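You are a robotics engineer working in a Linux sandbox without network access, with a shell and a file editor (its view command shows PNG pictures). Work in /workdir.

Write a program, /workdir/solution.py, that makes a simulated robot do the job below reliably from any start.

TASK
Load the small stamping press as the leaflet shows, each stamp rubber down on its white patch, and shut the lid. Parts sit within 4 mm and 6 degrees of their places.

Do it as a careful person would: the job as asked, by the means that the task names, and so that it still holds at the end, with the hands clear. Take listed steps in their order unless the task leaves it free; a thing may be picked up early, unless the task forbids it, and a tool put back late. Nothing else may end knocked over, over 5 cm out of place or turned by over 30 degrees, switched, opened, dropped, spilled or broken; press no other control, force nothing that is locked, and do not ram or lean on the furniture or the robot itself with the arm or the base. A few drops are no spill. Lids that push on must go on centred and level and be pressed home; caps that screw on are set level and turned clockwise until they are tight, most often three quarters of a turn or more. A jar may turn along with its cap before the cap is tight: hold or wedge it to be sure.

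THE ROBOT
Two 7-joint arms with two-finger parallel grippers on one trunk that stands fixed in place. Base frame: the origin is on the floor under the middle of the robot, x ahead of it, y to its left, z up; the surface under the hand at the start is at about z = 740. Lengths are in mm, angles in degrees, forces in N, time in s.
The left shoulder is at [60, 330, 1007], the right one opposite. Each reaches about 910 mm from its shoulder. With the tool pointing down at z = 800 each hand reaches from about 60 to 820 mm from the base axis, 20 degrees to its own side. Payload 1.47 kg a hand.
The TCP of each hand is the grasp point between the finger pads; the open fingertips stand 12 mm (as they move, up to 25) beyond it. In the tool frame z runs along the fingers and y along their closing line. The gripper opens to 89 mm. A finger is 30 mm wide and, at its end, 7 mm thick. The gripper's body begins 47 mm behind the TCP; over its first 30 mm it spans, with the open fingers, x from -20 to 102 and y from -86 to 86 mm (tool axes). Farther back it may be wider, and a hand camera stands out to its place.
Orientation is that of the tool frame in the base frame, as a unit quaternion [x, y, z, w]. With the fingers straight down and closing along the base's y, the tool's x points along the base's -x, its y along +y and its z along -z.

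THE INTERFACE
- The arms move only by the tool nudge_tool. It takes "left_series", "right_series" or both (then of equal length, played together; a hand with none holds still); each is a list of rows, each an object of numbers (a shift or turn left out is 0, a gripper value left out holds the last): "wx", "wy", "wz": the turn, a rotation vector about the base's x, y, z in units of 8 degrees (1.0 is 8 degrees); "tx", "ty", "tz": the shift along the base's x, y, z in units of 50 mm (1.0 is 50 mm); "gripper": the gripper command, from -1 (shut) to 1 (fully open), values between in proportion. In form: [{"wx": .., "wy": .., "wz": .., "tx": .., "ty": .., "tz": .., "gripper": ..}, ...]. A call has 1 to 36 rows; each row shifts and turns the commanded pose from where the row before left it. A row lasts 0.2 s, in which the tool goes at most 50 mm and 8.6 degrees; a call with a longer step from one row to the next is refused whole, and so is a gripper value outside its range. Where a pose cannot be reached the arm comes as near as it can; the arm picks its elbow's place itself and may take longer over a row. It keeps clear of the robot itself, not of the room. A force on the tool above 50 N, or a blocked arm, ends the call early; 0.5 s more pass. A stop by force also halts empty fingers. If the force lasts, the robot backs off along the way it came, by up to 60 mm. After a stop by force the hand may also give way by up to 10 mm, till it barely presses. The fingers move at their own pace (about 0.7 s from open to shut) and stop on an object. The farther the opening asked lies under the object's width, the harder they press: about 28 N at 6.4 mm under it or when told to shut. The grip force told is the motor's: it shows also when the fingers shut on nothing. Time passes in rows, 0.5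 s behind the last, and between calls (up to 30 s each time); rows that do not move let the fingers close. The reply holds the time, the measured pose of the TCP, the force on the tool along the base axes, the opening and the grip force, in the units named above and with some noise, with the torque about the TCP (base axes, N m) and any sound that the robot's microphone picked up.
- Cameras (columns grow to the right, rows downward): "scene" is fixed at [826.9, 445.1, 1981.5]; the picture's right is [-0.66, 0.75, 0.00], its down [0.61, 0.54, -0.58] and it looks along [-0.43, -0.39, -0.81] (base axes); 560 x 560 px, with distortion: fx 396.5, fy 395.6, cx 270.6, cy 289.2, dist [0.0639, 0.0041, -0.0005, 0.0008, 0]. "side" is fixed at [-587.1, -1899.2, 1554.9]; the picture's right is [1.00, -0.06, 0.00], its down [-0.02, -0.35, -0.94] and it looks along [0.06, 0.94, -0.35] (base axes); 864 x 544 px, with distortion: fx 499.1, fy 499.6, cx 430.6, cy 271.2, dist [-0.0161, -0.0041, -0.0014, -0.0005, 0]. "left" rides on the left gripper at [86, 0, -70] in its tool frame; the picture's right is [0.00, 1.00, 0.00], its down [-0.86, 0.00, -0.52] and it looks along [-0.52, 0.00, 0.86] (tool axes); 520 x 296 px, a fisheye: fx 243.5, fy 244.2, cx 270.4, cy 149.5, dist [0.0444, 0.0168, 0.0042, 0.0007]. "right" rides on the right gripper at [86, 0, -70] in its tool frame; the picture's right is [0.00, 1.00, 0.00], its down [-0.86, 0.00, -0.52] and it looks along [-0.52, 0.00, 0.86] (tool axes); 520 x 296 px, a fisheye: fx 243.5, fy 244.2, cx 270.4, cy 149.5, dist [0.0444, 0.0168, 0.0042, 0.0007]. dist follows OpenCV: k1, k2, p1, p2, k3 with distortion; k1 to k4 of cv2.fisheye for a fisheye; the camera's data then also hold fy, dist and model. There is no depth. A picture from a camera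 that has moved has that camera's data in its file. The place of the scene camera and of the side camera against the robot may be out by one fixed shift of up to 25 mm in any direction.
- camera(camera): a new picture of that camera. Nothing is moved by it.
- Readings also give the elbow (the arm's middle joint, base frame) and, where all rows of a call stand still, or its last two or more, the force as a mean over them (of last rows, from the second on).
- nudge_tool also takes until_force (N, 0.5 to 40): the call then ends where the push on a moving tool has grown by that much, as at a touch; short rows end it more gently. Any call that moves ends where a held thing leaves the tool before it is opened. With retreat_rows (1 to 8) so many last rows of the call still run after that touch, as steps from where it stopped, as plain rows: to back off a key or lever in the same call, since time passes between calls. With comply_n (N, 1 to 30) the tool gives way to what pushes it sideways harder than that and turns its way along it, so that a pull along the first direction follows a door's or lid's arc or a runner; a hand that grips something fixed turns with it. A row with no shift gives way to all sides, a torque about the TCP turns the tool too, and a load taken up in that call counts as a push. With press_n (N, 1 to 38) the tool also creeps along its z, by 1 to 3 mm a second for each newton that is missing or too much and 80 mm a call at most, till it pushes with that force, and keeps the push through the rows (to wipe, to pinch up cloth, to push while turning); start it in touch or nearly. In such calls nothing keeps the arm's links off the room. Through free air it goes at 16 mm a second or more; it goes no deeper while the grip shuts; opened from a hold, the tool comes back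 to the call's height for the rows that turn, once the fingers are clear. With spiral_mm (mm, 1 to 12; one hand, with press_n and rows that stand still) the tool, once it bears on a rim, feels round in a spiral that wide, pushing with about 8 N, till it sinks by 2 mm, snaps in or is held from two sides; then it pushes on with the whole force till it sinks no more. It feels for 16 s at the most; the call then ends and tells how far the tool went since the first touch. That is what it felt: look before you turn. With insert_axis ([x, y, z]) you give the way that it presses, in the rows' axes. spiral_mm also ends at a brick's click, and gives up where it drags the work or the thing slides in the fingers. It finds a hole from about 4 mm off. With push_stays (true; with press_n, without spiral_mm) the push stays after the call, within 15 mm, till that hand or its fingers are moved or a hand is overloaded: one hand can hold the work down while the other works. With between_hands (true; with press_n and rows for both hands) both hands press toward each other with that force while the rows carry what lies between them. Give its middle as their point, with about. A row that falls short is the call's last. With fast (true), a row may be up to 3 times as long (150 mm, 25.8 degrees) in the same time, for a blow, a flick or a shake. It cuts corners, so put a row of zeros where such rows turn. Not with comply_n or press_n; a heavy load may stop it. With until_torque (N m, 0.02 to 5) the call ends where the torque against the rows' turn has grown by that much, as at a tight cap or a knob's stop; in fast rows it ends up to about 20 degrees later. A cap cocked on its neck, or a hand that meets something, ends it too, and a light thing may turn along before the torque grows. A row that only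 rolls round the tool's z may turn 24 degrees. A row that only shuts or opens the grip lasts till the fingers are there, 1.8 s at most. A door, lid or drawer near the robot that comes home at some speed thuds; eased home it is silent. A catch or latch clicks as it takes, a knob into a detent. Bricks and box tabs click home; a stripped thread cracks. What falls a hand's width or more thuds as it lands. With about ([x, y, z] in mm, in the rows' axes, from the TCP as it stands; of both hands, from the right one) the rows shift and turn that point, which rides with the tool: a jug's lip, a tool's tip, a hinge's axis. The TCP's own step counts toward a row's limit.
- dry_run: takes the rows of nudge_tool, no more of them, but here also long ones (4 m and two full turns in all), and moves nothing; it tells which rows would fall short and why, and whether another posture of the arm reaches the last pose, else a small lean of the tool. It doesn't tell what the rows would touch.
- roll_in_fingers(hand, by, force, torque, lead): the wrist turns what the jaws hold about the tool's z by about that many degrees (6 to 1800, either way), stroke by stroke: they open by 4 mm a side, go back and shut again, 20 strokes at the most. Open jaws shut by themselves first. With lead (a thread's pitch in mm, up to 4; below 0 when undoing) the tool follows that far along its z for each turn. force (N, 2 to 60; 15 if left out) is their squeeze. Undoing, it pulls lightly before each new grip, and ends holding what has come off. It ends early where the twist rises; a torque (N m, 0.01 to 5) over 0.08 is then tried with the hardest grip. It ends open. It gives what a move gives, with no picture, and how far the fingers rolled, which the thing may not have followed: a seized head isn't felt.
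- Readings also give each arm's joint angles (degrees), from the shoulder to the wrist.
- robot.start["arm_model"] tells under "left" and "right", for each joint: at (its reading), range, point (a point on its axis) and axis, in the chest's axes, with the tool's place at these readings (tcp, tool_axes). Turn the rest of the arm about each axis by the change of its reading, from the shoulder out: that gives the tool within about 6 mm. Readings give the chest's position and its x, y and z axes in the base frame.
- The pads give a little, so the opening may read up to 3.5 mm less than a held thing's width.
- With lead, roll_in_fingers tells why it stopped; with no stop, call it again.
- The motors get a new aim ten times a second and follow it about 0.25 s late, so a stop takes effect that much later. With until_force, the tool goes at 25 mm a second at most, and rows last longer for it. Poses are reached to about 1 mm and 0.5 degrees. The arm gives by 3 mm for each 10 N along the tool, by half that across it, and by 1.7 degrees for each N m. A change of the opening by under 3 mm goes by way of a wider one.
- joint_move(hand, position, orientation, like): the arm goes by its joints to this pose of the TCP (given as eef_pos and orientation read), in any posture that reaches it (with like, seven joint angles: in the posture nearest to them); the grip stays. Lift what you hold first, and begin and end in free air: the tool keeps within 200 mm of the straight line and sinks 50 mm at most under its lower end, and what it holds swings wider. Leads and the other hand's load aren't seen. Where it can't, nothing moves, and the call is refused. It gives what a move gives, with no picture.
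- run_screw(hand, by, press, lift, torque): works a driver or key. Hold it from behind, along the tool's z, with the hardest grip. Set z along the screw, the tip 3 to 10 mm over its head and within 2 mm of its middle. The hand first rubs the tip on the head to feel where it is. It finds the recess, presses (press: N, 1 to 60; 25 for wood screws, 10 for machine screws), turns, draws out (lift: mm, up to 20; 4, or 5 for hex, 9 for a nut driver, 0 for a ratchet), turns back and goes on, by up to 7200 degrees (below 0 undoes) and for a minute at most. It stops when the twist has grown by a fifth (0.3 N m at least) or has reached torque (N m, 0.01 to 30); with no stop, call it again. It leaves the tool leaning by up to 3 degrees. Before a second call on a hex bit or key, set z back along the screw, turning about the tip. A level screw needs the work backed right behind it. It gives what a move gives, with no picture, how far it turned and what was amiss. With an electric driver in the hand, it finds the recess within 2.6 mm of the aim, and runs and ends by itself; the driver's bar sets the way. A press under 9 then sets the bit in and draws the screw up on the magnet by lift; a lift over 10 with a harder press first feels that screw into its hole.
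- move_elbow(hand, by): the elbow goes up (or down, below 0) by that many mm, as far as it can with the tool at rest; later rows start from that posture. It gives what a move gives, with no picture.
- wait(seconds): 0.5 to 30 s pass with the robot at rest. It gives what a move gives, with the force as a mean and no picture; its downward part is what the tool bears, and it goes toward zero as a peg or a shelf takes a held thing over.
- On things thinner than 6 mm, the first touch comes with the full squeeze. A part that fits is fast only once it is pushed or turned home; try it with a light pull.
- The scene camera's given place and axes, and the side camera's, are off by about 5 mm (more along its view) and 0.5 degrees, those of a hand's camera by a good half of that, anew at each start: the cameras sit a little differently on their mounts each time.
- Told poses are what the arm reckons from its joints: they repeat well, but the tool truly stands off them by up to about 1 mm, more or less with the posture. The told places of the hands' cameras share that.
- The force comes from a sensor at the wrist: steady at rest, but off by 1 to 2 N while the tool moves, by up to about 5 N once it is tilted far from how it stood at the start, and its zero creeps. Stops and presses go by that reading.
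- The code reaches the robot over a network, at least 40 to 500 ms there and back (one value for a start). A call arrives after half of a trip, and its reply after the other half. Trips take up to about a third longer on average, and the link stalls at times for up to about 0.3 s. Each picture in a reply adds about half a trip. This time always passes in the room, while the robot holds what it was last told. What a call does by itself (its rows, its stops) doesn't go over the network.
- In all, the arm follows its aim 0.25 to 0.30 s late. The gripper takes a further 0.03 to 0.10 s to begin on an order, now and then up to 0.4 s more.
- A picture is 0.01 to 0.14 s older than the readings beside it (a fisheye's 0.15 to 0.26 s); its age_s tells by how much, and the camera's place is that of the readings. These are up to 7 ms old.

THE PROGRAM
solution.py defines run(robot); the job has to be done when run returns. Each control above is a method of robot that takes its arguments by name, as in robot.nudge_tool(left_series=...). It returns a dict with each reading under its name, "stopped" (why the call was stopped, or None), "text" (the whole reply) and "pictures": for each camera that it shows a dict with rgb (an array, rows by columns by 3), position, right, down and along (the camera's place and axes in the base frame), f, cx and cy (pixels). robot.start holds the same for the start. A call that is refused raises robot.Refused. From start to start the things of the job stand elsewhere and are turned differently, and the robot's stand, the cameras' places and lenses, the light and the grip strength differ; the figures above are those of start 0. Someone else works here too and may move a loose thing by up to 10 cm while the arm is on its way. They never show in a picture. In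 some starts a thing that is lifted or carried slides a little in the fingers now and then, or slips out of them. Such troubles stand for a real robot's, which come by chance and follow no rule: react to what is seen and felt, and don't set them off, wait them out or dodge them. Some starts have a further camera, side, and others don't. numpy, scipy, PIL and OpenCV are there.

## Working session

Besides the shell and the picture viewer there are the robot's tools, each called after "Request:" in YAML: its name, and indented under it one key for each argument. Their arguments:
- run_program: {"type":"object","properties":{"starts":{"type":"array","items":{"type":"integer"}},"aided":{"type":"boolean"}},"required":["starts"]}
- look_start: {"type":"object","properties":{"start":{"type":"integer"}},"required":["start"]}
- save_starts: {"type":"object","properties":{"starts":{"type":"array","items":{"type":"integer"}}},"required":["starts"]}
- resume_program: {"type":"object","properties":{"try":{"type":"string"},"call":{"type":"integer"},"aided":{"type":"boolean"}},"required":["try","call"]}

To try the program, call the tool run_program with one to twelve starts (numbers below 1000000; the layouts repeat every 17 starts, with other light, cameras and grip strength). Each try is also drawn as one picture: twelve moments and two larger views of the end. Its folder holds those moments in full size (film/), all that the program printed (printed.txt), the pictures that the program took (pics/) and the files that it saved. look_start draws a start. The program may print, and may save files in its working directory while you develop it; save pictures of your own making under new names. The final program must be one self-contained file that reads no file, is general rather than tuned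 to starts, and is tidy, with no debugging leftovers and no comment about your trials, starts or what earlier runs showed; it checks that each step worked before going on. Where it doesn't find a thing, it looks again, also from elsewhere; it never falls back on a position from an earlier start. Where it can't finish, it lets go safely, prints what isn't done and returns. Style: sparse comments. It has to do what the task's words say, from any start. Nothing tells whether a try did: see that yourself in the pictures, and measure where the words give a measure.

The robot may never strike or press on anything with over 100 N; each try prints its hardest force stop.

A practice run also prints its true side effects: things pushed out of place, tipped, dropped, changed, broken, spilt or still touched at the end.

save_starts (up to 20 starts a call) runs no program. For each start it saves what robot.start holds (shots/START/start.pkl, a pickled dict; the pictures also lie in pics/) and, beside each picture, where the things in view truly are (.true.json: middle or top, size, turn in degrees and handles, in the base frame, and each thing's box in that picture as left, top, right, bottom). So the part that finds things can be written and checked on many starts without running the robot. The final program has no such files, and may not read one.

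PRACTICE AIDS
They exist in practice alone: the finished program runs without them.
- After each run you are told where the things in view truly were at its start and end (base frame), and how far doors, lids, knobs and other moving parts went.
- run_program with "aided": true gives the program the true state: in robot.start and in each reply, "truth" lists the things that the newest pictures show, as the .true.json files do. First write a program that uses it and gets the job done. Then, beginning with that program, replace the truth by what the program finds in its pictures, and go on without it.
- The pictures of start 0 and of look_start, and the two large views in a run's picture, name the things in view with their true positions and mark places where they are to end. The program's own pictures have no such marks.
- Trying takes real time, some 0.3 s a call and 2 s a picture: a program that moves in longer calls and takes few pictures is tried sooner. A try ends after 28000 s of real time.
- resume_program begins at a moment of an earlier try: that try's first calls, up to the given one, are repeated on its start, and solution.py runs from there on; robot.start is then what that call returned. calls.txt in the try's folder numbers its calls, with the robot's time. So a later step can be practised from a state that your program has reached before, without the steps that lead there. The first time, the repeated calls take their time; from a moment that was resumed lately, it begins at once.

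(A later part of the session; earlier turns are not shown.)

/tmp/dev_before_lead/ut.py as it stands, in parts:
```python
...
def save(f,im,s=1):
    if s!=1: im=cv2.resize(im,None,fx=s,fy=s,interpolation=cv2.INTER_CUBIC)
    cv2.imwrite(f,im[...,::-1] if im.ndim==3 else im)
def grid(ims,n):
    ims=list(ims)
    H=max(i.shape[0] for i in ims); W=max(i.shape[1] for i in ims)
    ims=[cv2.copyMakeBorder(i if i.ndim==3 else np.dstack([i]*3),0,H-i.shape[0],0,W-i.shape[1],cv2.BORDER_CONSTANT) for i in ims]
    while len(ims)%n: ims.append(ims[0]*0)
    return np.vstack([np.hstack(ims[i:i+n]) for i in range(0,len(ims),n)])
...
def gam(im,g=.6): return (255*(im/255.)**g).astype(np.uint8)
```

Request:
run_program:
  starts: [1123,1124,1125,1126,1127,1128,1129,1130,1131,1132,1133,1134]

```text
start 1123: the program ran to its end; ended at 908 s after 488 calls; force stops 0; side effects: none; picture: runs/105_start1123/film.png
truly, at the start (base frame, mm): small stamping press middle [651.0, 10.0, 749.0], turned 151.0 degrees; daisy rubber stamp middle [745.0, 362.0, 752.0], turned 90.0 degrees; butterfly rubber stamp middle [745.0, 298.0, 752.0], turned 90.0 degrees; star rubber stamp middle [747.0, 234.0, 752.0], turned 90.0 degrees; leaf rubber stamp middle [678.0, 370.0, 752.0], turned 90.0 degrees; heart rubber stamp middle [678.0, 322.0, 752.0], turned 90.0 degrees; greeting rubber stamp middle [678.0, 248.0, 752.0], turned 90.0 degrees; teal magnet middle [695.0, 438.0, 744.0], turned -176.0 degrees; teal magnet middle [804.0, 289.0, 744.0], turned 93.0 degrees; teal magnet middle [511.0, 317.0, 744.0], turned 170.0 degrees; teal magnet middle [562.0, 440.0, 744.0], turned -29.0 degrees; lilac card panel middle [636.0, -300.0, 803.0], turned -86.0 degrees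; magnetic grid sheet middle [639.0, -340.0, 820.0], turned -86.0 degrees; thick foam pad middle [641.0, -380.0, 820.0], turned 94.0 degrees; small press lid middle [486.0, 103.0, 760.0], turned to 178.0 degrees (shut 0.0, open 178.0); sheet holder middle [639.0, -340.0, 756.0], turned -86.0 degrees
truly, at the end (base frame, mm): small stamping press middle [651.0, 10.0, 749.0], turned 151.0 degrees; daisy rubber stamp middle [745.0, 362.0, 752.0], turned 90.0 degrees; butterfly rubber stamp middle [745.0, 298.0, 752.0], turned 90.0 degrees; star rubber stamp middle [747.0, 234.0, 752.0], turned 90.0 degrees; leaf rubber stamp middle [678.0, 370.0, 752.0], turned 90.0 degrees; heart rubber stamp middle [678.0, 322.0, 752.0], turned 90.0 degrees; greeting rubber stamp middle [678.0, 248.0, 752.0], turned 90.0 degrees; teal magnet middle [695.0, 438.0, 744.0], turned -176.0 degrees; teal magnet middle [804.0, 289.0, 744.0], turned 93.0 degrees; teal magnet middle [511.0, 317.0, 744.0], turned 170.0 degrees; teal magnet middle [562.0, 440.0, 744.0], turned -29.0 degrees; lilac card panel middle [636.0, -300.0, 803.0], turned 94.0 degrees; magnetic grid sheet middle [639.0, -340.0, 820.0], turned 94.0 degrees; thick foam pad middle [692.0, 1.0, 756.0], turned 73.0 degrees; press leaflet middle [905.0, 15.0, 873.0], turned -90.0 degrees; small press lid middle [486.0, 103.0, 760.0], turned to 178.0 degrees (shut 0.0, open 178.0)
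truly, parts that move: small press lid turns from 0 (shut) to 178 (open) degrees: 178 at the start, 178 to 178 on the way, 178 at the end
Not done: foam pad, grid sheet, card, magnets, stamps, shutting the lid (the foam pad does not lie flat in the well).

start 1124: the program ran to its end; ended at 1366 s after 737 calls; force stops 0; side effects: none; picture: runs/105_start1124/film.png
truly, at the start (base frame, mm): small stamping press middle [616.0, -41.0, 749.0], turned 89.0 degrees; daisy rubber stamp middle [695.0, 362.0, 752.0], turned 90.0 degrees; butterfly rubber stamp middle [695.0, 298.0, 752.0], turned 90.0 degrees; star rubber stamp middle [696.0, 234.0, 752.0], turned 90.0 degrees; leaf rubber stamp middle [628.0, 370.0, 752.0], turned 90.0 degrees; heart rubber stamp middle [627.0, 322.0, 752.0], turned 90.0 degrees; greeting rubber stamp middle [628.0, 248.0, 752.0], turned 90.0 degrees; teal magnet middle [712.0, 426.0, 744.0], turned -147.0 degrees; teal magnet middle [764.0, 394.0, 744.0], turned 95.0 degrees; teal magnet middle [779.0, 452.0, 744.0], turned -35.0 degrees; teal magnet middle [459.0, 56.0, 744.0], turned 54.0 degrees; lilac card panel middle [601.0, -278.0, 803.0], turned -108.0 degrees; magnetic grid sheet middle [589.0, -317.0, 820.0], turned -108.0 degrees; thick foam pad middle [577.0, -355.0, 820.0], turned 72.0 degrees; sheet holder middle [589.0, -317.0, 756.0], turned -108.0 degrees
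truly, at the end (base frame, mm): small stamping press middle [616.0, -41.0, 749.0], turned 89.0 degrees; daisy rubber stamp middle [591.0, -85.0, 754.0], turned -91.0 degrees; butterfly rubber stamp middle [579.0, -32.0, 754.0], turned -105.0 degrees; star rubber stamp middle [629.0, -32.0, 754.0], turned -91.0 degrees; leaf rubber stamp middle [648.0, -99.0, 754.0], turned -72.0 degrees; heart rubber stamp middle [650.0, -65.0, 754.0], turned -91.0 degrees; greeting rubber stamp middle [692.0, -62.0, 754.0], turned -91.0 degrees; teal magnet middle [544.0, -87.0, 753.0], turned -91.0 degrees; teal magnet middle [546.0, -33.0, 753.0], turned 88.0 degrees; teal magnet middle [589.0, 2.0, 753.0], turned -1.0 degrees; teal magnet middle [680.0, 0.0, 753.0], turned -1.0 degrees; lilac card panel middle [633.0, -63.0, 750.0], turned 89.0 degrees; magnetic grid sheet middle [615.0, -45.0, 749.0], turned 89.0 degrees; thick foam pad middle [615.0, -45.0, 746.0], turned 89.0 degrees; small press lid middle [616.0, -46.0, 761.0], turned to -0.2 degrees (shut 0.0, open 178.0); press leaflet middle [850.0, 46.0, 873.0], turned -90.0 degrees
truly, parts that move: small press lid turns from 0 (shut) to 178 (open) degrees: 178 at the start, -0.2 to 178 on the way, -0.2 at the end
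The press is loaded and shut.

start 1125: the program ran to its end; ended at 1120 s after 725 calls; force stops 0; side effects: none; picture: runs/105_start1125/film.png
truly, at the start (base frame, mm): small stamping press middle [501.0, -25.0, 749.0], turned 129.0 degrees; daisy rubber stamp middle [695.0, 362.0, 752.0], turned 90.0 degrees; butterfly rubber stamp middle [695.0, 298.0, 752.0], turned 90.0 degrees; star rubber stamp middle [696.0, 234.0, 752.0], turned 90.0 degrees; leaf rubber stamp middle [628.0, 370.0, 752.0], turned 90.0 degrees; heart rubber stamp middle [627.0, 322.0, 752.0], turned 90.0 degrees; greeting rubber stamp middle [628.0, 248.0, 752.0], turned 90.0 degrees; teal magnet middle [472.0, 434.0, 744.0], turned 150.0 degrees; teal magnet middle [580.0, 421.0, 744.0], turned -23.0 degrees; teal magnet middle [698.0, 107.0, 744.0], turned -117.0 degrees; teal magnet middle [438.0, 375.0, 744.0], turned -105.0 degrees; lilac card panel middle [581.0, -286.0, 803.0], turned -93.0 degrees; magnetic grid sheet middle [579.0, -326.0, 820.0], turned -93.0 degrees; thick foam pad middle [577.0, -366.0, 820.0], turned 87.0 degrees; small press lid middle [382.0, 122.0, 760.0], turned to 178.0 degrees (shut 0.0, open 178.0); sheet holder middle [579.0, -326.0, 756.0], turned -93.0 degrees
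truly, at the end (base frame, mm): small stamping press middle [501.0, -25.0, 749.0], turned 129.0 degrees; daisy rubber stamp middle [510.0, -74.0, 754.0], turned -51.0 degrees; butterfly rubber stamp middle [468.0, -41.0, 754.0], turned -65.0 degrees; star rubber stamp middle [507.0, -8.0, 754.0], turned -50.0 degrees; leaf rubber stamp middle [564.0, -47.0, 754.0], turned -30.0 degrees; heart rubber stamp middle [542.0, -20.0, 754.0], turned -50.0 degrees; greeting rubber stamp middle [573.0, 10.0, 754.0], turned -50.0 degrees; teal magnet middle [478.0, -104.0, 753.0], turned 130.0 degrees; teal magnet middle [442.0, -63.0, 753.0], turned -50.0 degrees; teal magnet middle [454.0, -9.0, 753.0], turned -140.0 degrees; teal magnet middle [523.0, 49.0, 753.0], turned -140.0 degrees; lilac card panel middle [529.0, -30.0, 750.0], turned 129.0 degrees; magnetic grid sheet middle [503.0, -28.0, 749.0], turned 129.0 degrees; thick foam pad middle [504.0, -28.0, 746.0], turned 129.0 degrees; small press lid middle [504.0, -28.0, 761.0], turned to -0.2 degrees (shut 0.0, open 178.0); sheet holder middle [579.0, -326.0, 756.0], turned -93.0 degrees
truly, parts that move: small press lid turns from 0 (shut) to 178 (open) degrees: 178 at the start, -0.2 to 178 on the way, -0.2 at the end
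The press is loaded and shut.

start 1126: the program ran to its end; ended at 1122 s after 721 calls; force stops 0; side effects: none; picture: runs/105_start1126/film.png
truly, at the start (base frame, mm): small stamping press middle [579.0, -95.0, 749.0], turned 160.0 degrees; daisy rubber stamp middle [745.0, 262.0, 752.0], turned 90.0 degrees; butterfly rubber stamp middle [745.0, 198.0, 752.0], turned 90.0 degrees; star rubber stamp middle [746.0, 134.0, 752.0], turned 90.0 degrees; leaf rubber stamp middle [678.0, 270.0, 752.0], turned 90.0 degrees; heart rubber stamp middle [677.0, 222.0, 752.0], turned 90.0 degrees; greeting rubber stamp middle [678.0, 148.0, 752.0], turned 90.0 degrees; teal magnet middle [490.0, 216.0, 744.0], turned -36.0 degrees; teal magnet middle [818.0, 175.0, 744.0], turned -98.0 degrees; teal magnet middle [596.0, 347.0, 744.0], turned -79.0 degrees; teal magnet middle [520.0, 339.0, 744.0], turned -15.0 degrees; lilac card panel middle [698.0, -392.0, 803.0], turned -96.0 degrees; magnetic grid sheet middle [693.0, -432.0, 820.0], turned -96.0 degrees; thick foam pad middle [689.0, -472.0, 820.0], turned 84.0 degrees; small press lid middle [400.0, -31.0, 760.0], turned to 178.0 degrees (shut 0.0, open 178.0)
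truly, at the end (base frame, mm): small stamping press middle [579.0, -95.0, 749.0], turned 160.0 degrees; daisy rubber stamp middle [610.0, -133.0, 754.0], turned -20.0 degrees; butterfly rubber stamp middle [559.0, -128.0, 754.0], turned -34.0 degrees; star rubber stamp middle [574.0, -80.0, 754.0], turned -19.0 degrees; leaf rubber stamp middle [644.0, -83.0, 754.0], turned 1.0 degrees; heart rubber stamp middle [612.0, -72.0, 754.0], turned -19.0 degrees; greeting rubber stamp middle [622.0, -32.0, 754.0], turned -20.0 degrees; teal magnet middle [600.0, -177.0, 753.0], turned -20.0 degrees; teal magnet middle [560.0, -22.0, 753.0], turned -109.0 degrees; teal magnet middle [549.0, -159.0, 753.0], turned -19.0 degrees; teal magnet middle [530.0, -107.0, 753.0], turned 71.0 degrees; lilac card panel middle [604.0, -86.0, 750.0], turned 160.0 degrees; magnetic grid sheet middle [583.0, -96.0, 749.0], turned 160.0 degrees; thick foam pad middle [581.0, -96.0, 746.0], turned 160.0 degrees; small press lid middle [583.0, -97.0, 761.0], turned to -0.2 degrees (shut 0.0, open 178.0); press leaflet middle [911.0, -90.0, 873.0], turned -88.0 degrees
truly, parts that move: small press lid turns from 0 (shut) to 178 (open) degrees: 178 at the start, -0.2 to 178 on the way, -0.2 at the end
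The press is loaded and shut.

start 1127: the program ran to its end; ended at 3394 s after 2442 calls; force stops 0; side effects: none; picture: runs/105_start1127/film.png
truly, at the start (base frame, mm): small stamping press middle [678.0, -73.0, 749.0], turned -90.0 degrees; daisy rubber stamp middle [745.0, 262.0, 752.0], turned 90.0 degrees; butterfly rubber stamp middle [745.0, 198.0, 752.0], turned 90.0 degrees; star rubber stamp middle [746.0, 134.0, 752.0], turned 90.0 degrees; leaf rubber stamp middle [678.0, 270.0, 752.0], turned 90.0 degrees; heart rubber stamp middle [677.0, 222.0, 752.0], turned 90.0 degrees; greeting rubber stamp middle [678.0, 148.0, 752.0], turned 90.0 degrees; teal magnet middle [707.0, 355.0, 744.0], turned -148.0 degrees; teal magnet middle [523.0, 306.0, 744.0], turned -122.0 degrees; teal magnet middle [800.0, 170.0, 746.0], turned -96.0 degrees; teal magnet middle [552.0, 90.0, 751.0], turned 95.0 degrees; lilac card panel middle [639.0, -412.0, 803.0], turned -78.0 degrees; magnetic grid sheet middle [648.0, -451.0, 820.0], turned -78.0 degrees; thick foam pad middle [657.0, -490.0, 820.0], turned 102.0 degrees; stamp board middle [660.0, 200.0, 744.0], turned -90.0 degrees; small press lid middle [678.0, -262.0, 760.0], turned to 178.0 degrees (shut 0.0, open 178.0)
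truly, at the end (base frame, mm): small stamping press middle [677.0, -73.0, 749.0], turned -90.0 degrees; daisy rubber stamp middle [700.0, -29.0, 754.0], turned 87.0 degrees; butterfly rubber stamp middle [715.0, -78.0, 754.0], turned 75.0 degrees; star rubber stamp middle [665.0, -82.0, 754.0], turned 86.0 degrees; leaf rubber stamp middle [646.0, -13.0, 754.0], turned 109.0 degrees; heart rubber stamp middle [646.0, -47.0, 754.0], turned 85.0 degrees; greeting rubber stamp middle [604.0, -51.0, 754.0], turned 89.0 degrees; teal magnet middle [750.0, -25.0, 754.0], turned -90.0 degrees; teal magnet middle [748.0, -79.0, 754.0], turned 91.0 degrees; teal magnet middle [616.0, -117.0, 753.0], turned -180.0 degrees; teal magnet middle [706.0, -119.0, 753.0], turned -180.0 degrees; lilac card panel middle [662.0, -52.0, 750.0], turned -90.0 degrees; magnetic grid sheet middle [678.0, -70.0, 749.0], turned -90.0 degrees; thick foam pad middle [678.0, -69.0, 746.0], turned -90.0 degrees; small press lid middle [678.0, -262.0, 760.0], turned to 178.0 degrees (shut 0.0, open 178.0); press leaflet middle [905.0, -85.0, 873.0], turned -90.0 degrees
truly, parts that move: small press lid turns from 0 (shut) to 178 (open) degrees: 178 at the start, 178 to 178 on the way, 178 at the end
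Not done: stamps, shutting the lid (the parts do not stay in their places).

start 1128: the program ran to its end; ended at 955 s after 587 calls; force stops 0; side effects: none; picture: runs/105_start1128/film.png
truly, at the start (base frame, mm): small stamping press middle [550.0, -2.0, 749.0], turned 92.0 degrees; daisy rubber stamp middle [745.0, 412.0, 752.0], turned 90.0 degrees; butterfly rubber stamp middle [745.0, 348.0, 752.0], turned 90.0 degrees; star rubber stamp middle [746.0, 284.0, 752.0], turned 90.0 degrees; leaf rubber stamp middle [678.0, 420.0, 752.0], turned 90.0 degrees; heart rubber stamp middle [677.0, 372.0, 752.0], turned 90.0 degrees; greeting rubber stamp middle [678.0, 298.0, 752.0], turned 90.0 degrees; teal magnet middle [619.0, 321.0, 752.0], turned -139.0 degrees; teal magnet middle [681.0, 517.0, 744.0], turned -50.0 degrees; teal magnet middle [581.0, 487.0, 744.0], turned 111.0 degrees; teal magnet middle [699.0, 100.0, 744.0], turned 105.0 degrees; lilac card panel middle [611.0, -245.0, 803.0], turned -67.0 degrees; magnetic grid sheet middle [627.0, -282.0, 820.0], turned -67.0 degrees; thick foam pad middle [642.0, -319.0, 820.0], turned 113.0 degrees; small press lid middle [544.0, 188.0, 760.0], turned to 178.0 degrees (shut 0.0, open 178.0); sheet holder middle [627.0, -282.0, 756.0], turned -67.0 degrees
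truly, at the end (base frame, mm): small stamping press middle [550.0, -2.0, 749.0], turned 92.0 degrees; daisy rubber stamp middle [528.0, -45.0, 754.0], turned -88.0 degrees; butterfly rubber stamp middle [513.0, 5.0, 754.0], turned -103.0 degrees; star rubber stamp middle [562.0, 9.0, 754.0], turned -88.0 degrees; leaf rubber stamp middle [586.0, -56.0, 754.0], turned -68.0 degrees; heart rubber stamp middle [585.0, -22.0, 754.0], turned -87.0 degrees; greeting rubber stamp middle [626.0, -17.0, 754.0], turned -88.0 degrees; teal magnet middle [479.0, 3.0, 753.0], turned -87.0 degrees; teal magnet middle [611.0, 44.0, 753.0], turned 2.0 degrees; teal magnet middle [519.0, 40.0, 753.0], turned -178.0 degrees; teal magnet middle [482.0, -52.0, 754.0], turned 92.0 degrees; lilac card panel middle [569.0, -22.0, 750.0], turned 92.0 degrees; magnetic grid sheet middle [549.0, -6.0, 749.0], turned 92.0 degrees; thick foam pad middle [549.0, -5.0, 746.0], turned 92.0 degrees; small press lid middle [550.0, -6.0, 761.0], turned to -0.2 degrees (shut 0.0, open 178.0); sheet holder middle [627.0, -282.0, 756.0], turned -67.0 degrees
truly, parts that move: small press lid turns from 0 (shut) to 178 (open) degrees: 178 at the start, -0.2 to 178 on the way, -0.2 at the end
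The press is loaded and shut.

start 1129: the program ran to its end; ended at 995 s after 643 calls; force stops 0; side effects: none; picture: runs/105_start1129/film.png
truly, at the start (base frame, mm): small stamping press middle [608.0, -35.0, 749.0], turned 171.0 degrees; daisy rubber stamp middle [695.0, 412.0, 752.0], turned 90.0 degrees; butterfly rubber stamp middle [695.0, 348.0, 752.0], turned 90.0 degrees; star rubber stamp middle [697.0, 284.0, 752.0], turned 90.0 degrees; leaf rubber stamp middle [628.0, 420.0, 752.0], turned 90.0 degrees; heart rubber stamp middle [628.0, 372.0, 752.0], turned 90.0 degrees; greeting rubber stamp middle [628.0, 298.0, 752.0], turned 90.0 degrees; teal magnet middle [525.0, 260.0, 752.0], turned -170.0 degrees; teal magnet middle [384.0, 363.0, 744.0], turned -1.0 degrees; teal magnet middle [450.0, 225.0, 744.0], turned 91.0 degrees; teal magnet middle [452.0, 85.0, 744.0], turned 56.0 degrees; lilac card panel middle [598.0, -253.0, 803.0], turned -77.0 degrees; magnetic grid sheet middle [606.0, -292.0, 820.0], turned -77.0 degrees; thick foam pad middle [615.0, -331.0, 820.0], turned 103.0 degrees; small press lid middle [421.0, -5.0, 760.0], turned to 178.0 degrees (shut 0.0, open 178.0); sheet holder middle [606.0, -292.0, 756.0], turned -77.0 degrees
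truly, at the end (base frame, mm): small stamping press middle [608.0, -34.0, 749.0], turned 171.0 degrees; daisy rubber stamp middle [648.0, -65.0, 754.0], turned -9.0 degrees; butterfly rubber stamp middle [595.0, -70.0, 754.0], turned -24.0 degrees; star rubber stamp middle [601.0, -19.0, 754.0], turned -9.0 degrees; leaf rubber stamp middle [668.0, -10.0, 754.0], turned 11.0 degrees; heart rubber stamp middle [635.0, -5.0, 754.0], turned -9.0 degrees; greeting rubber stamp middle [639.0, 36.0, 754.0], turned -9.0 degrees; teal magnet middle [642.0, -113.0, 753.0], turned 171.0 degrees; teal magnet middle [590.0, -104.0, 753.0], turned -9.0 degrees; teal magnet middle [562.0, -56.0, 753.0], turned 81.0 degrees; teal magnet middle [576.0, 33.0, 753.0], turned 81.0 degrees; lilac card panel middle [632.0, -21.0, 750.0], turned 171.0 degrees; magnetic grid sheet middle [612.0, -36.0, 749.0], turned 171.0 degrees; thick foam pad middle [612.0, -35.0, 746.0], turned 171.0 degrees; small press lid middle [613.0, -35.0, 761.0], turned to -0.2 degrees (shut 0.0, open 178.0); press leaflet middle [860.0, 78.0, 873.0], turned -89.0 degrees
truly, parts that move: small press lid turns from 0 (shut) to 178 (open) degrees: 178 at the start, -0.2 to 178 on the way, -0.2 at the end
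The press is loaded and shut.

start 1130: the program ran to its end; ended at 988 s after 635 calls; force stops 0; side effects: none; picture: runs/105_start1130/film.png
truly, at the start (base frame, mm): small stamping press middle [524.0, -30.0, 749.0], turned 114.0 degrees; daisy rubber stamp middle [695.0, 362.0, 752.0], turned 90.0 degrees; butterfly rubber stamp middle [695.0, 298.0, 752.0], turned 90.0 degrees; star rubber stamp middle [696.0, 234.0, 752.0], turned 90.0 degrees; leaf rubber stamp middle [628.0, 370.0, 752.0], turned 90.0 degrees; heart rubber stamp middle [627.0, 322.0, 752.0], turned 90.0 degrees; greeting rubber stamp middle [628.0, 248.0, 752.0], turned 90.0 degrees; teal magnet middle [761.0, 440.0, 744.0], turned 138.0 degrees; teal magnet middle [723.0, 46.0, 744.0], turned -56.0 degrees; teal magnet middle [721.0, 110.0, 744.0], turned 83.0 degrees; teal magnet middle [678.0, 143.0, 744.0], turned 109.0 degrees; lilac card panel middle [578.0, -309.0, 803.0], turned -95.0 degrees; magnetic grid sheet middle [574.0, -349.0, 820.0], turned -95.0 degrees; thick foam pad middle [570.0, -389.0, 820.0], turned 85.0 degrees; small press lid middle [446.0, 143.0, 760.0], turned to 178.0 degrees (shut 0.0, open 178.0); sheet holder middle [574.0, -349.0, 756.0], turned -95.0 degrees
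truly, at the end (base frame, mm): small stamping press middle [524.0, -30.0, 749.0], turned 114.0 degrees; daisy rubber stamp middle [520.0, -80.0, 754.0], turned -66.0 degrees; butterfly rubber stamp middle [488.0, -39.0, 754.0], turned -81.0 degrees; star rubber stamp middle [532.0, -16.0, 754.0], turned -66.0 degrees; leaf rubber stamp middle [577.0, -69.0, 754.0], turned -45.0 degrees; heart rubber stamp middle [565.0, -37.0, 754.0], turned -66.0 degrees; greeting rubber stamp middle [603.0, -17.0, 754.0], turned -66.0 degrees; teal magnet middle [565.0, 34.0, 753.0], turned -155.0 degrees; teal magnet middle [479.0, -102.0, 753.0], turned -66.0 degrees; teal magnet middle [457.0, -52.0, 753.0], turned 114.0 degrees; teal magnet middle [482.0, -2.0, 753.0], turned 24.0 degrees; lilac card panel middle [549.0, -42.0, 750.0], turned 114.0 degrees; magnetic grid sheet middle [525.0, -34.0, 749.0], turned 114.0 degrees; thick foam pad middle [525.0, -33.0, 746.0], turned 114.0 degrees; small press lid middle [526.0, -34.0, 761.0], turned to -0.2 degrees (shut 0.0, open 178.0); press leaflet middle [855.0, 15.0, 873.0], turned -90.0 degrees
truly, parts that move: small press lid turns from 0 (shut) to 178 (open) degrees: 178 at the start, -0.2 to 178 on the way, -0.2 at the end
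The press is loaded and shut.

start 1131: the program ran to its end; ended at 1013 s after 646 calls; force stops 0; side effects: none; picture: runs/105_start1131/film.png
truly, at the start (base frame, mm): small stamping press middle [555.0, 65.0, 749.0], turned -73.0 degrees; daisy rubber stamp middle [745.0, 412.0, 752.0], turned 90.0 degrees; butterfly rubber stamp middle [745.0, 348.0, 752.0], turned 90.0 degrees; star rubber stamp middle [747.0, 284.0, 752.0], turned 90.0 degrees; leaf rubber stamp middle [678.0, 420.0, 752.0], turned 90.0 degrees; heart rubber stamp middle [678.0, 372.0, 752.0], turned 90.0 degrees; greeting rubber stamp middle [678.0, 298.0, 752.0], turned 90.0 degrees; teal magnet middle [444.0, 241.0, 744.0], turned -154.0 degrees; teal magnet middle [684.0, 503.0, 744.0], turned 54.0 degrees; teal magnet middle [831.0, 427.0, 744.0], turned 143.0 degrees; teal magnet middle [530.0, 455.0, 750.0], turned 128.0 degrees; lilac card panel middle [638.0, -250.0, 803.0], turned -89.0 degrees; magnetic grid sheet middle [639.0, -290.0, 820.0], turned 91.0 degrees; thick foam pad middle [640.0, -330.0, 820.0], turned 92.0 degrees; small press lid middle [611.0, -116.0, 760.0], turned to 178.0 degrees (shut 0.0, open 178.0); sheet holder middle [639.0, -290.0, 756.0], turned -89.0 degrees
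truly, at the end (base frame, mm): small stamping press middle [555.0, 66.0, 749.0], turned -72.0 degrees; daisy rubber stamp middle [565.0, 115.0, 754.0], turned 108.0 degrees; butterfly rubber stamp middle [593.0, 70.0, 754.0], turned 93.0 degrees; star rubber stamp middle [546.0, 54.0, 754.0], turned 108.0 degrees; leaf rubber stamp middle [505.0, 110.0, 754.0], turned 128.0 degrees; heart rubber stamp middle [515.0, 77.0, 754.0], turned 107.0 degrees; greeting rubber stamp middle [476.0, 61.0, 754.0], turned 108.0 degrees; teal magnet middle [507.0, 7.0, 753.0], turned -162.0 degrees; teal magnet middle [624.0, 81.0, 753.0], turned 107.0 degrees; teal magnet middle [607.0, 132.0, 753.0], turned 108.0 degrees; teal magnet middle [593.0, 34.0, 753.0], turned -162.0 degrees; lilac card panel middle [531.0, 81.0, 750.0], turned -72.0 degrees; magnetic grid sheet middle [554.0, 70.0, 749.0], turned -72.0 degrees; thick foam pad middle [553.0, 69.0, 746.0], turned -72.0 degrees; small press lid middle [553.0, 71.0, 761.0], turned to -0.2 degrees (shut 0.0, open 178.0); stamp board middle [660.0, 350.0, 744.0], turned -90.0 degrees
truly, parts that move: small press lid turns from 0 (shut) to 178 (open) degrees: 178 at the start, -0.2 to 178 on the way, -0.2 at the end
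The press is loaded and shut.

start 1132: the program ran to its end; ended at 1239 s after 715 calls; force stops 0; side effects: none; picture: runs/105_start1132/film.png
truly, at the start (base frame, mm): small stamping press middle [406.0, 0.0, 749.0], turned 79.0 degrees; daisy rubber stamp middle [695.0, 412.0, 752.0], turned 90.0 degrees; butterfly rubber stamp middle [695.0, 348.0, 752.0], turned 90.0 degrees; star rubber stamp middle [697.0, 284.0, 752.0], turned 90.0 degrees; leaf rubber stamp middle [628.0, 420.0, 752.0], turned 90.0 degrees; heart rubber stamp middle [628.0, 372.0, 752.0], turned 90.0 degrees; greeting rubber stamp middle [628.0, 298.0, 752.0], turned 90.0 degrees; teal magnet middle [446.0, 205.0, 744.0], turned -30.0 degrees; teal magnet middle [756.0, 360.0, 744.0], turned -135.0 degrees; teal magnet middle [460.0, 282.0, 744.0], turned -84.0 degrees; teal magnet middle [384.0, 310.0, 744.0], turned 97.0 degrees; lilac card panel middle [579.0, -231.0, 803.0], turned -114.0 degrees; magnetic grid sheet middle [562.0, -268.0, 820.0], turned -114.0 degrees; thick foam pad middle [546.0, -304.0, 820.0], turned 66.0 degrees; small press lid middle [441.0, 187.0, 760.0], turned to 178.0 degrees (shut 0.0, open 178.0); sheet holder middle [562.0, -268.0, 756.0], turned -114.0 degrees
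truly, at the end (base frame, mm): small stamping press middle [406.0, 1.0, 749.0], turned 80.0 degrees; daisy rubber stamp middle [374.0, -37.0, 754.0], turned -100.0 degrees; butterfly rubber stamp middle [371.0, 15.0, 754.0], turned -114.0 degrees; star rubber stamp middle [420.0, 10.0, 754.0], turned -100.0 degrees; leaf rubber stamp middle [429.0, -61.0, 754.0], turned -80.0 degrees; heart rubber stamp middle [436.0, -27.0, 754.0], turned -100.0 degrees; greeting rubber stamp middle [477.0, -32.0, 754.0], turned -100.0 degrees; teal magnet middle [476.0, 33.0, 753.0], turned -10.0 degrees; teal magnet middle [328.0, -34.0, 753.0], turned -100.0 degrees; teal magnet middle [387.0, 48.0, 753.0], turned -10.0 degrees; teal magnet middle [339.0, 20.0, 753.0], turned 80.0 degrees; lilac card panel middle [420.0, -23.0, 750.0], turned 80.0 degrees; magnetic grid sheet middle [406.0, -3.0, 749.0], turned 80.0 degrees; thick foam pad middle [406.0, -3.0, 746.0], turned 80.0 degrees; small press lid middle [406.0, -4.0, 761.0], turned to -0.2 degrees (shut 0.0, open 178.0); sheet holder middle [562.0, -268.0, 756.0], turned -114.0 degrees
truly, parts that move: small press lid turns from 0 (shut) to 178 (open) degrees: 178 at the start, -0.2 to 178 on the way, -0.2 at the end
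The press is loaded and shut.

start 1133: the program ran to its end; ended at 982 s after 636 calls; force stops 0; side effects: none; picture: runs/105_start1133/film.png
truly, at the start (base frame, mm): small stamping press middle [587.0, -175.0, 749.0], turned 165.0 degrees; daisy rubber stamp middle [695.0, 312.0, 752.0], turned 90.0 degrees; butterfly rubber stamp middle [695.0, 248.0, 752.0], turned 90.0 degrees; star rubber stamp middle [696.0, 184.0, 752.0], turned 90.0 degrees; leaf rubber stamp middle [628.0, 320.0, 752.0], turned 90.0 degrees; heart rubber stamp middle [627.0, 272.0, 752.0], turned 90.0 degrees; greeting rubber stamp middle [628.0, 198.0, 752.0], turned 90.0 degrees; teal magnet middle [493.0, 320.0, 752.0], turned 131.0 degrees; teal magnet middle [452.0, 63.0, 744.0], turned 148.0 degrees; teal magnet middle [643.0, 127.0, 748.0], turned 57.0 degrees; teal magnet middle [766.0, 303.0, 744.0], turned -90.0 degrees; lilac card panel middle [616.0, -370.0, 803.0], turned -98.0 degrees; magnetic grid sheet middle [610.0, -410.0, 820.0], turned -98.0 degrees; thick foam pad middle [605.0, -449.0, 820.0], turned 82.0 degrees; small press lid middle [404.0, -126.0, 760.0], turned to 178.0 degrees (shut 0.0, open 178.0); sheet holder middle [610.0, -410.0, 756.0], turned -98.0 degrees
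truly, at the end (base frame, mm): small stamping press middle [587.0, -175.0, 749.0], turned 165.0 degrees; daisy rubber stamp middle [623.0, -209.0, 754.0], turned -15.0 degrees; butterfly rubber stamp middle [570.0, -208.0, 754.0], turned -30.0 degrees; star rubber stamp middle [581.0, -159.0, 754.0], turned -16.0 degrees; leaf rubber stamp middle [650.0, -156.0, 754.0], turned 5.0 degrees; heart rubber stamp middle [618.0, -147.0, 754.0], turned -15.0 degrees; greeting rubber stamp middle [625.0, -106.0, 754.0], turned -16.0 degrees; teal magnet middle [563.0, -241.0, 753.0], turned 164.0 degrees; teal magnet middle [563.0, -101.0, 753.0], turned 74.0 degrees; teal magnet middle [613.0, -255.0, 753.0], turned -15.0 degrees; teal magnet middle [539.0, -189.0, 753.0], turned -105.0 degrees; lilac card panel middle [612.0, -163.0, 750.0], turned 165.0 degrees; magnetic grid sheet middle [590.0, -177.0, 749.0], turned 165.0 degrees; thick foam pad middle [589.0, -176.0, 746.0], turned 165.0 degrees; small press lid middle [591.0, -176.0, 761.0], turned to -0.2 degrees (shut 0.0, open 178.0); sheet holder middle [611.0, -410.0, 756.0], turned -98.0 degrees
truly, parts that move: small press lid turns from 0 (shut) to 178 (open) degrees: 178 at the start, -0.3 to 178 on the way, -0.2 at the end
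The press is loaded and shut.

start 1134: the program ran to its end; ended at 928 s after 615 calls; force stops 0; side effects: none; picture: runs/105_start1134/film.png
truly, at the start (base frame, mm): small stamping press middle [604.0, -25.0, 749.0], turned 148.0 degrees; daisy rubber stamp middle [745.0, 362.0, 752.0], turned 90.0 degrees; butterfly rubber stamp middle [745.0, 298.0, 752.0], turned 90.0 degrees; star rubber stamp middle [747.0, 234.0, 752.0], turned 90.0 degrees; leaf rubber stamp middle [678.0, 370.0, 752.0], turned 90.0 degrees; heart rubber stamp middle [678.0, 322.0, 752.0], turned 90.0 degrees; greeting rubber stamp middle [678.0, 248.0, 752.0], turned 90.0 degrees; teal magnet middle [825.0, 398.0, 744.0], turned 10.0 degrees; teal magnet middle [524.0, 368.0, 749.0], turned -140.0 degrees; teal magnet middle [395.0, 282.0, 744.0], turned -171.0 degrees; lilac card panel middle [666.0, -291.0, 803.0], turned -81.0 degrees; magnetic grid sheet middle [672.0, -331.0, 820.0], turned -81.0 degrees; thick foam pad middle [678.0, -370.0, 820.0], turned 99.0 degrees; small press lid middle [443.0, 76.0, 760.0], turned to 178.0 degrees (shut 0.0, open 178.0)
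truly, at the end (base frame, mm): small stamping press middle [603.0, -25.0, 749.0], turned 148.0 degrees; daisy rubber stamp middle [627.0, -69.0, 754.0], turned -31.0 degrees; butterfly rubber stamp middle [576.0, -53.0, 754.0], turned -45.0 degrees; star rubber stamp middle [601.0, -9.0, 754.0], turned -31.0 degrees; leaf rubber stamp middle [668.0, -26.0, 754.0], turned -11.0 degrees; heart rubber stamp middle [640.0, -8.0, 754.0], turned -32.0 degrees; greeting rubber stamp middle [657.0, 29.0, 754.0], turned -31.0 degrees; teal magnet middle [607.0, -111.0, 753.0], turned -31.0 degrees; teal magnet middle [553.0, -27.0, 753.0], turned 59.0 degrees; teal magnet middle [560.0, -81.0, 753.0], turned 149.0 degrees; teal magnet middle [600.0, 51.0, 753.0], turned -121.0 degrees; lilac card panel middle [631.0, -22.0, 750.0], turned 148.0 degrees; magnetic grid sheet middle [607.0, -28.0, 749.0], turned 148.0 degrees; thick foam pad middle [607.0, -28.0, 746.0], turned 148.0 degrees; small press lid middle [607.0, -28.0, 761.0], turned to -0.2 degrees (shut 0.0, open 178.0); press leaflet middle [908.0, -41.0, 873.0], turned -88.0 degrees
truly, parts that move: small press lid turns from 0 (shut) to 178 (open) degrees: 178 at the start, -0.3 to 178 on the way, -0.2 at the end
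The press is loaded and shut.
```

```bash
cd /workdir && sed -n '56,135p' runs/105_start1123/calls.txt | tr '\n' ';'; echo; ls runs/105_start1123/pics | grep png | tr '\n' ' '; cat dev/sheet.py | head -30; cat dev/x_probe.py
```

```text
56 94.1 s camera;57 96.3 s nudge_tool;58 102.7 s joint_move;59 105.5 s nudge_tool;60 107.0 s nudge_tool;61 109.2 s nudge_tool;62 111.7 s nudge_tool;63 113.0 s joint_move;64 114.5 s joint_move;65 116.5 s joint_move;66 119.9 s joint_move;67 122.9 s joint_move;68 126.3 s joint_move;69 128.3 s joint_move;70 129.6 s wait;71 129.8 s camera;72 133.1 s joint_move;73 134.7 s nudge_tool;74 136.0 s wait;75 136.3 s camera;76 137.8 s joint_move;77 139.1 s wait;78 139.4 s camera;79 141.1 s joint_move;80 142.3 s wait;81 142.6 s camera;82 144.8 s joint_move;83 146.1 s wait;84 146.4 s camera;85 148.1 s joint_move;86 149.4 s wait;87 149.7 s camera;88 151.2 s joint_move;89 152.4 s wait;90 152.7 s camera;91 155.1 s joint_move;92 156.4 s wait;93 156.7 s camera;94 158.3 s joint_move;95 159.6 s wait;96 159.9 s camera;97 161.3 s joint_move;98 162.6 s wait;99 162.9 s camera;100 165.2 s joint_move;101 166.5 s wait;102 166.8 s camera;103 168.6 s joint_move;104 169.9 s wait;105 170.2 s camera;106 171.7 s joint_move;107 173.0 s wait;108 173.3 s camera;109 175.9 s joint_move;110 177.2 s wait;111 177.5 s camera;112 179.1 s joint_move;113 180.4 s wait;114 180.7 s camera;115 182.1 s joint_move;116 183.4 s wait;117 183.7 s camera;118 186.0 s joint_move;119 187.3 s wait;120 187.6 s camera;121 189.3 s joint_move;122 190.6 s wait;123 190.9 s camera;124 195.9 s joint_move;125 197.2 s wait;126 197.4 s camera;127 202.1 s joint_move;128 203.4 s wait;129 203.7 s camera;130 205.3 s joint_move;131 206.6 s wait;132 206.9 s camera;133 208.6 s joint_move;134 209.9 s wait;135 210.2 s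 camera;
000_left.png 000_right.png 000_scene.png 000_side.png 001_left.png 002_right.png 007_right.png 010_right.png 014_right.png 019_left.png 023_left.png 027_left.png 031_left.png 034_left.png 038_left.png 044_right.png 047_right.png 051_right.png 055_right.png 059_right.png 063_right.png 066_right.png 070_right.png 100_right.png 104_right.png 108_right.png 111_right.png 115_right.png 118_right.png 121_right.png 125_right.png 128_right.png 131_right.png 135_right.png 138_right.png 141_right.png 145_right.png 148_right.png 151_right.png 155_right.png 158_right.png 162_right.png 165_right.png 169_right.png 172_right.png 175_right.png 215_right.png 252_left.png 262_left.png 265_left.png 268_left.png 279_left.png 316_left.png 356_right.png 395_right.png 433_right.png 471_right.png 508_right.png import sys; sys.path.insert(0,'/workdir/dev')
from ut import *
d=sys.argv[1]; pat=sys.argv[2]; a=int(sys.argv[3]) if len(sys.argv)>3 else 0; e=int(sys.argv[4]) if len(sys.argv)>4 else 999
fs=[f for f in sorted(glob.glob(d+'/pics/*.png')) if any(p in f for p in pat.split(','))][a:e]
ims=[]
for f in fs:
    im=gam(cv2.imread(f)[...,::-1],.75)
    if 'flip' in sys.argv: im=im[::-1,::-1]
    im=np.ascontiguousarray(im); cv2.putText(im,os.path.basename(f)[:-4],(4,14),0,.5,(255,255,0),1); ims.append(im)
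save('/workdir/v/a.png',grid(ims,3)); print(len(fs))

def show(truth):
    T={}
    for t in truth or []: 'size' in t and T.setdefault((t['name'],tuple(t['centre'])),t)
    T=list(T.values()); pr=[t for t in T if 'stamping press' in t['name']]
    if not pr: print('no press'); return
    P=Pose.flat(*pr[0]['centre'][:2],0,pr[0]['yaw'])@Pose.flat(-3.5,0)
    s=f"P{pr[0]['centre']} {pr[0]['yaw']}"
    for n in ('foam','grid','lilac','teal'):
        for t in T:
            if n in t['name']:
                q=P.inv@vec(*t['centre'])
                if abs(q[0])<80 and abs(q[1])<100: s+=f" {n[:2]}({q[0]:.1f},{q[1]:.1f},{q[2]:.0f},y{wrap(t['yaw']-P.yaw,90):.0f},t{t['tilt']})"
    print(s)
def run(robot):
    print({k:robot.start[k] for k in ('left_eef_pos','left_orientation','left_ft_force','left_opening','stopped')})
    show(robot.camera(camera='scene').get('truth'))
```

```bash
cd /workdir && python3 - <<'E'
import sys; sys.path.insert(0,'dev')
from ut import *
ims=[]
for n in ('100_right','104_right','175_right','215_right','252_left','262_left','265_left','268_left','279_left','316_left','356_right','508_right'):
    im=np.ascontiguousarray(gam(cv2.imread(f'runs/105_start1123/pics/{n}.png')[...,::-1],.7)); cv2.putText(im,n,(4,14),0,.5,(255,255,0),1); ims.append(im)
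save('/workdir/v/a.png',grid(ims,3))
E
sed -n '136,200p' runs/105_start1123/calls.txt | tr '\n' ';'
```

```text
136 214.1 s joint_move;137 215.4 s wait;138 215.7 s camera;139 217.7 s nudge_tool;140 219.1 s joint_move;141 221.5 s nudge_tool;142 223.6 s nudge_tool;143 225.0 s nudge_tool;144 226.0 s nudge_tool;145 227.3 s joint_move;146 229.7 s nudge_tool;147 233.1 s nudge_tool;148 234.4 s nudge_tool;149 235.4 s nudge_tool;150 237.2 s joint_move;151 239.9 s nudge_tool;152 241.1 s nudge_tool;153 242.2 s nudge_tool;154 244.0 s joint_move;155 246.8 s nudge_tool;156 248.2 s nudge_tool;157 249.8 s nudge_tool;158 252.6 s joint_move;159 255.9 s joint_move;160 258.3 s nudge_tool;161 263.4 s nudge_tool;162 264.8 s nudge_tool;163 265.8 s nudge_tool;164 268.9 s joint_move;165 272.2 s joint_move;166 274.9 s nudge_tool;167 281.0 s nudge_tool;168 282.2 s nudge_tool;169 283.8 s joint_move;170 285.4 s nudge_tool;171 286.7 s wait;172 287.0 s camera;173 288.8 s nudge_tool;174 290.2 s joint_move;175 292.8 s nudge_tool;176 294.6 s nudge_tool;177 295.8 s nudge_tool;178 296.9 s nudge_tool;179 298.1 s joint_move;180 300.6 s nudge_tool;181 303.8 s nudge_tool;182 305.1 s nudge_tool;183 306.1 s nudge_tool;184 307.7 s joint_move;185 310.4 s nudge_tool;186 311.7 s nudge_tool;187 312.7 s nudge_tool;188 314.6 s joint_move;189 317.3 s nudge_tool;190 318.7 s nudge_tool;191 319.7 s nudge_tool;192 322.5 s joint_move;193 325.8 s joint_move;194 328.2 s nudge_tool;195 332.9 s nudge_tool;196 334.1 s nudge_tool;197 335.1 s nudge_tool;198 336.4 s joint_move;199 338.9 s nudge_tool;200 340.1 s nudge_tool;
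```

View /workdir/v/a.png

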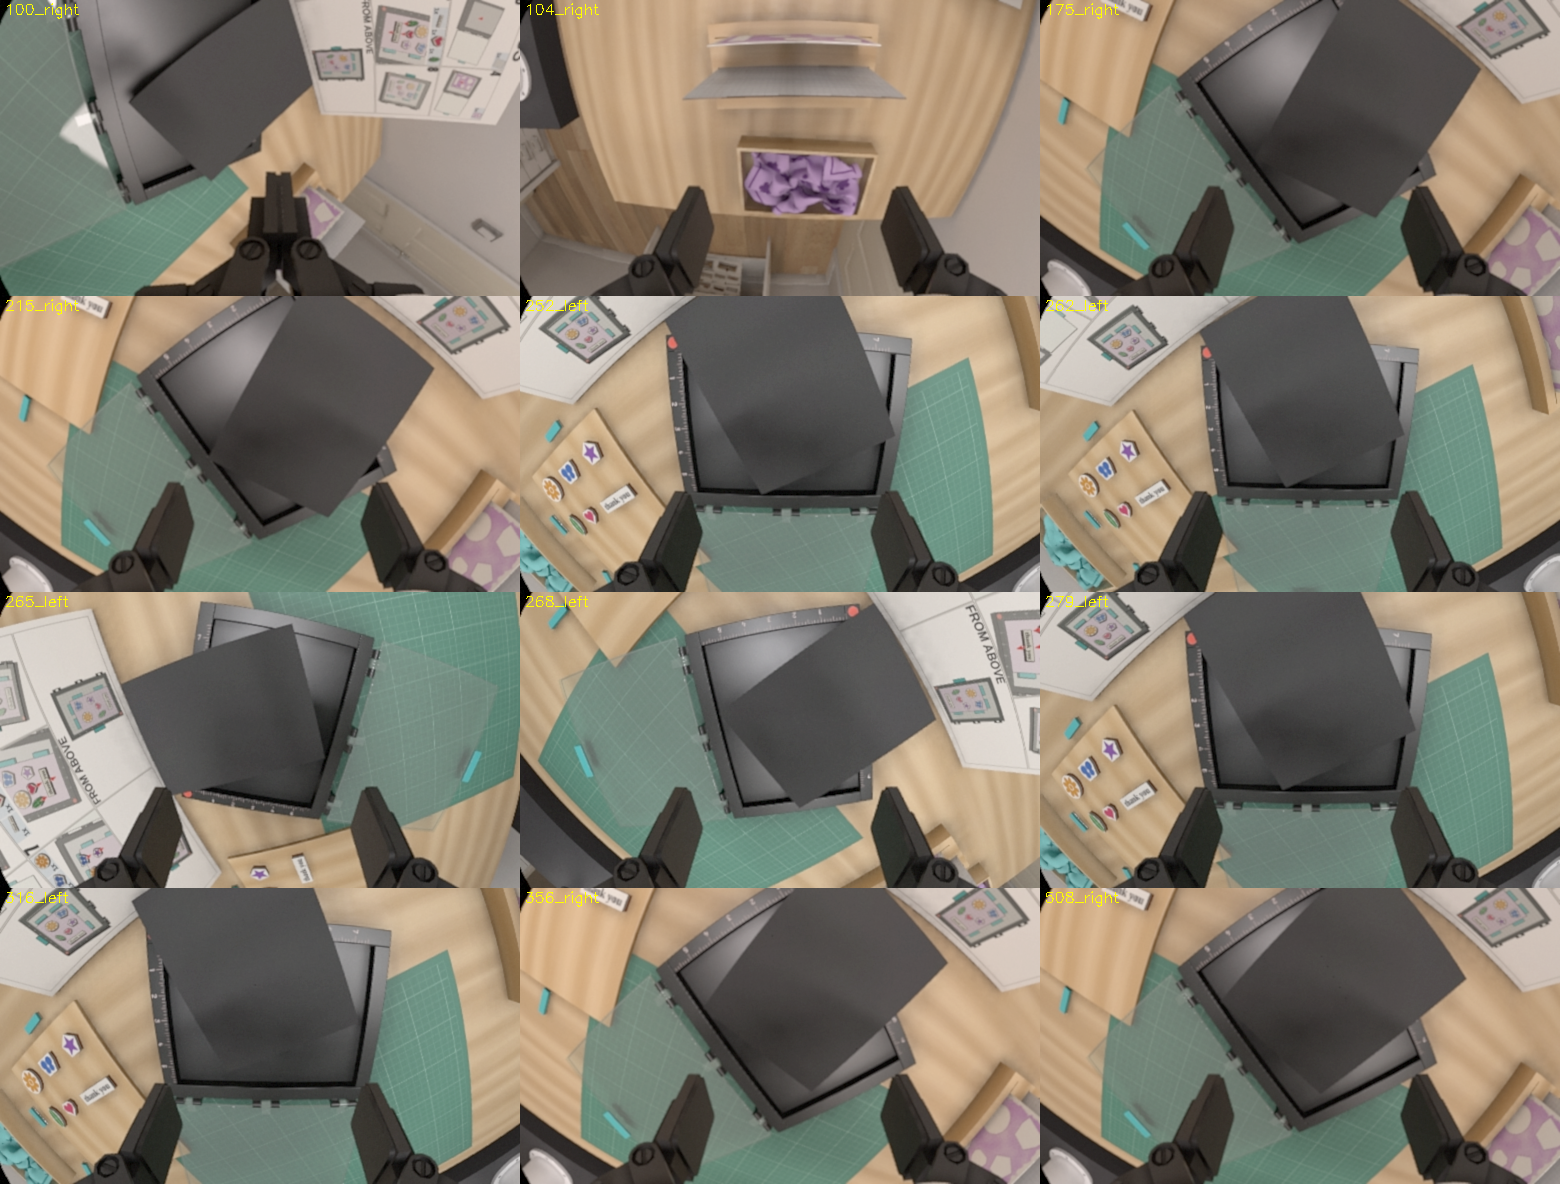

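```bash
cd /workdir && grep -E "miss the (foam pad|grid sheet|card) slipped|miss .*(pad|sheet|card) slipped" runs/*/trace.txt | cut -c1-110 | grep -v -E "runs/0(39|40|41)_"; ls -d runs/0[4-9]*_start* runs/1*_start* | wc -l; python3 - <<'E'
import re
L=[l.split() for l in open('/workdir/runs/105_start1127/calls.txt')]
print(len(L))
import glob,os
print(' '.join(os.path.basename(f)[:-4].replace('_left','l').replace('_right','r') for f in sorted(glob.glob('/workdir/runs/105_start1127/pics/*.png'),key=lambda f:int(os.path.basename(f).split('_')[0]))))
E
```

```text
runs/022_start48/trace.txt:184 miss the grid sheet slipped from the fingers  r o0.0
runs/036_start95/trace.txt:182 miss the grid sheet slipped from the fingers  r o0.0
runs/037_start104/trace.txt:114 miss the foam pad slipped from the fingers  r o0.0
runs/042_start118/trace.txt:284 miss the card slipped from the fingers  r o0.0
runs/042_start120/trace.txt:381 miss the card slipped from the fingers  r o0.0
runs/042_start122/trace.txt:344 miss the card slipped from the fingers  r o0.0
runs/042_start124/trace.txt:280 miss the card slipped from the fingers  r o0.0
runs/043_start120/trace.txt:320 miss the card slipped from the fingers  r o0.0
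runs/043_start122/trace.txt:350 miss the card slipped from the fingers  r o0.0
runs/043_start124/trace.txt:280 miss the card slipped from the fingers  r o0.0
runs/043_start125/trace.txt:282 miss the card slipped from the fingers  r o0.0
runs/046_start120/trace.txt:313 miss the card slipped from the fingers  r o0.0
runs/046_start122/trace.txt:346 miss the card slipped from the fingers  r o0.0
runs/046_start124/trace.txt:276 miss the card slipped from the fingers  r o0.0
runs/046_start126/trace.txt:281 miss the card slipped from the fingers  r o0.0
runs/046_start127/trace.txt:361 miss the card slipped from the fingers  r o0.0
runs/057_start104/trace.txt:239 miss the grid sheet slipped from the fingers  r o0.0
runs/070_start257/trace.txt:198 miss the grid sheet slipped from the fingers  r o0.0
runs/082_start500/trace.txt:213 miss the grid sheet slipped from the fingers  r o0.0
runs/098_start523/trace.txt:112 miss the foam pad slipped from the fingers  r o0.0
297
2442
000_scene 000l 000r 000_side 001l 002r 007r 010r 014r 019l 023l 027l 030l 035l 039l 045r 050r 054r 057r 061r 065r 068r 071r 085r 107r 117r 121r 124r 138r 158r 168r 171r 174r 187r 209r 214l 217l 222l 233l 247l 251l 254l 257l 261l 266r 275l 278l 282l 304l 307l 312r 322r 332r 335r 338r 342r 363r 367r 371r 393r 396r 400r 413r 421r 425l 428l 432l 451l 454l 458l 484l 487l 492r 504r 518r 521r 524r 528r 531r 534r 538r 541r 547l 559l 568l 571l 574l 579l 595l 598l 603r 616r 628r 631r 634r 638l 641l 646l 658l 669l 672l 675l 679l 690l 701l 704l 707l 711l 721l 732l 735l 738l 742l 751l 760l 765l 768l 771l 774l 777l 780l 783l 786l 789l 792l 795l 798l 801l 805l 824l 827l 830l 833l 836l 840l 858l 863l 866l 869l 872l 875l 878l 881l 884l 887l 890l 893l 896l 899l 902l 905l 908l 911l 914l 918l 923r 930r 933r 937r 959r 962r 967r 990r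 993r 996r 999r 1002r 1005r 1008r 1011r 1014r 1018r 1021r 1025r 1042r 1045r 1050r 1074r 1077r 1080r 1083r 1086r 1089r 1092r 1096r 1107r 1121r 1124r 1127r 1130r 1133r 1137r 1160r 1163r 1166r 1170r 1183r 1194r 1197r 1200r 1204r 1213r 1226r 1229r 1232r 1235r 1238r 1242r 1258r 1261r 1264r 1268r 1286r 1289r 1292r 1295r 1298r 1302r 1322r 1325r 1328r 1332r 1352r 1355r 1358r 1361r 1364r 1367r 1370r 1374r 1391r 1394r 1397r 1401r 1404r 1407r 1411r 1429r 1433r 1436r 1439r 1442r 1445r 1448r 1451r 1454r 1457r 1460r 1463r 1466r 1469r 1472r 1476r 1479r 1482r 1485r 1488r 1492r 1511r 1514r 1518r 1539r 1542r 1545r 1548r 1552r 1555r 1558r 1563r 1572r 1585r 1589r 1592r 1595r 1598r 1602r 1625r 1629r 1632r 1642r 1645r 1648r 1652r 1663r 1676r 1679r 1682r 1686r 1696r 1709r 1712r 1715r 1719r 1728r 1741r 1744r 1747r 1751r 1760r 1773r 1776r 1779r 1783r 1799r 1802r 1805r 1809r 1830r 1833r 1836r 1839r 1842r 1846r 1866r 1869r 1872r 1875r 1878r 1882r 1900r 1903r 1907r 1911r 1930r 1933r 1936r 1940r 1961r 1965r 1968r 1971r 1974r 1977r 1980r 1983r 1986r 1989r 1992r 1995r 1998r 2001r 2004r 2007r 2012r 2026r 2029r 2034r 2054r 2057r 2061r 2084r 2087r 2090r 2093r 2096r 2099r 2102r 2106r 2118r 2121r 2125r 2128r 2131r 2135r 2160r 2163r 2166r 2171r 2183r 2196r 2200r 2203r 2206r 2209r 2214r 2226r 2239r 2243l 2246l 2250l 2270l 2273l 2278r 2287r 2300r 2303r 2306r 2309r 2312r 2316r 2340r 2343r 2346r 2350r 2361r 2374r 2377r 2380r 2384r 2402r 2405r 2408r 2412r 2434r 2437r 2440r 2443r 2446r 2450r 2465r 2469r 2472r 2475r 2479r 2482r 2485r 2488r 2491r 2494r 2497r 2500r 2503r 2506r 2509r 2512r 2515r 2518r
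```

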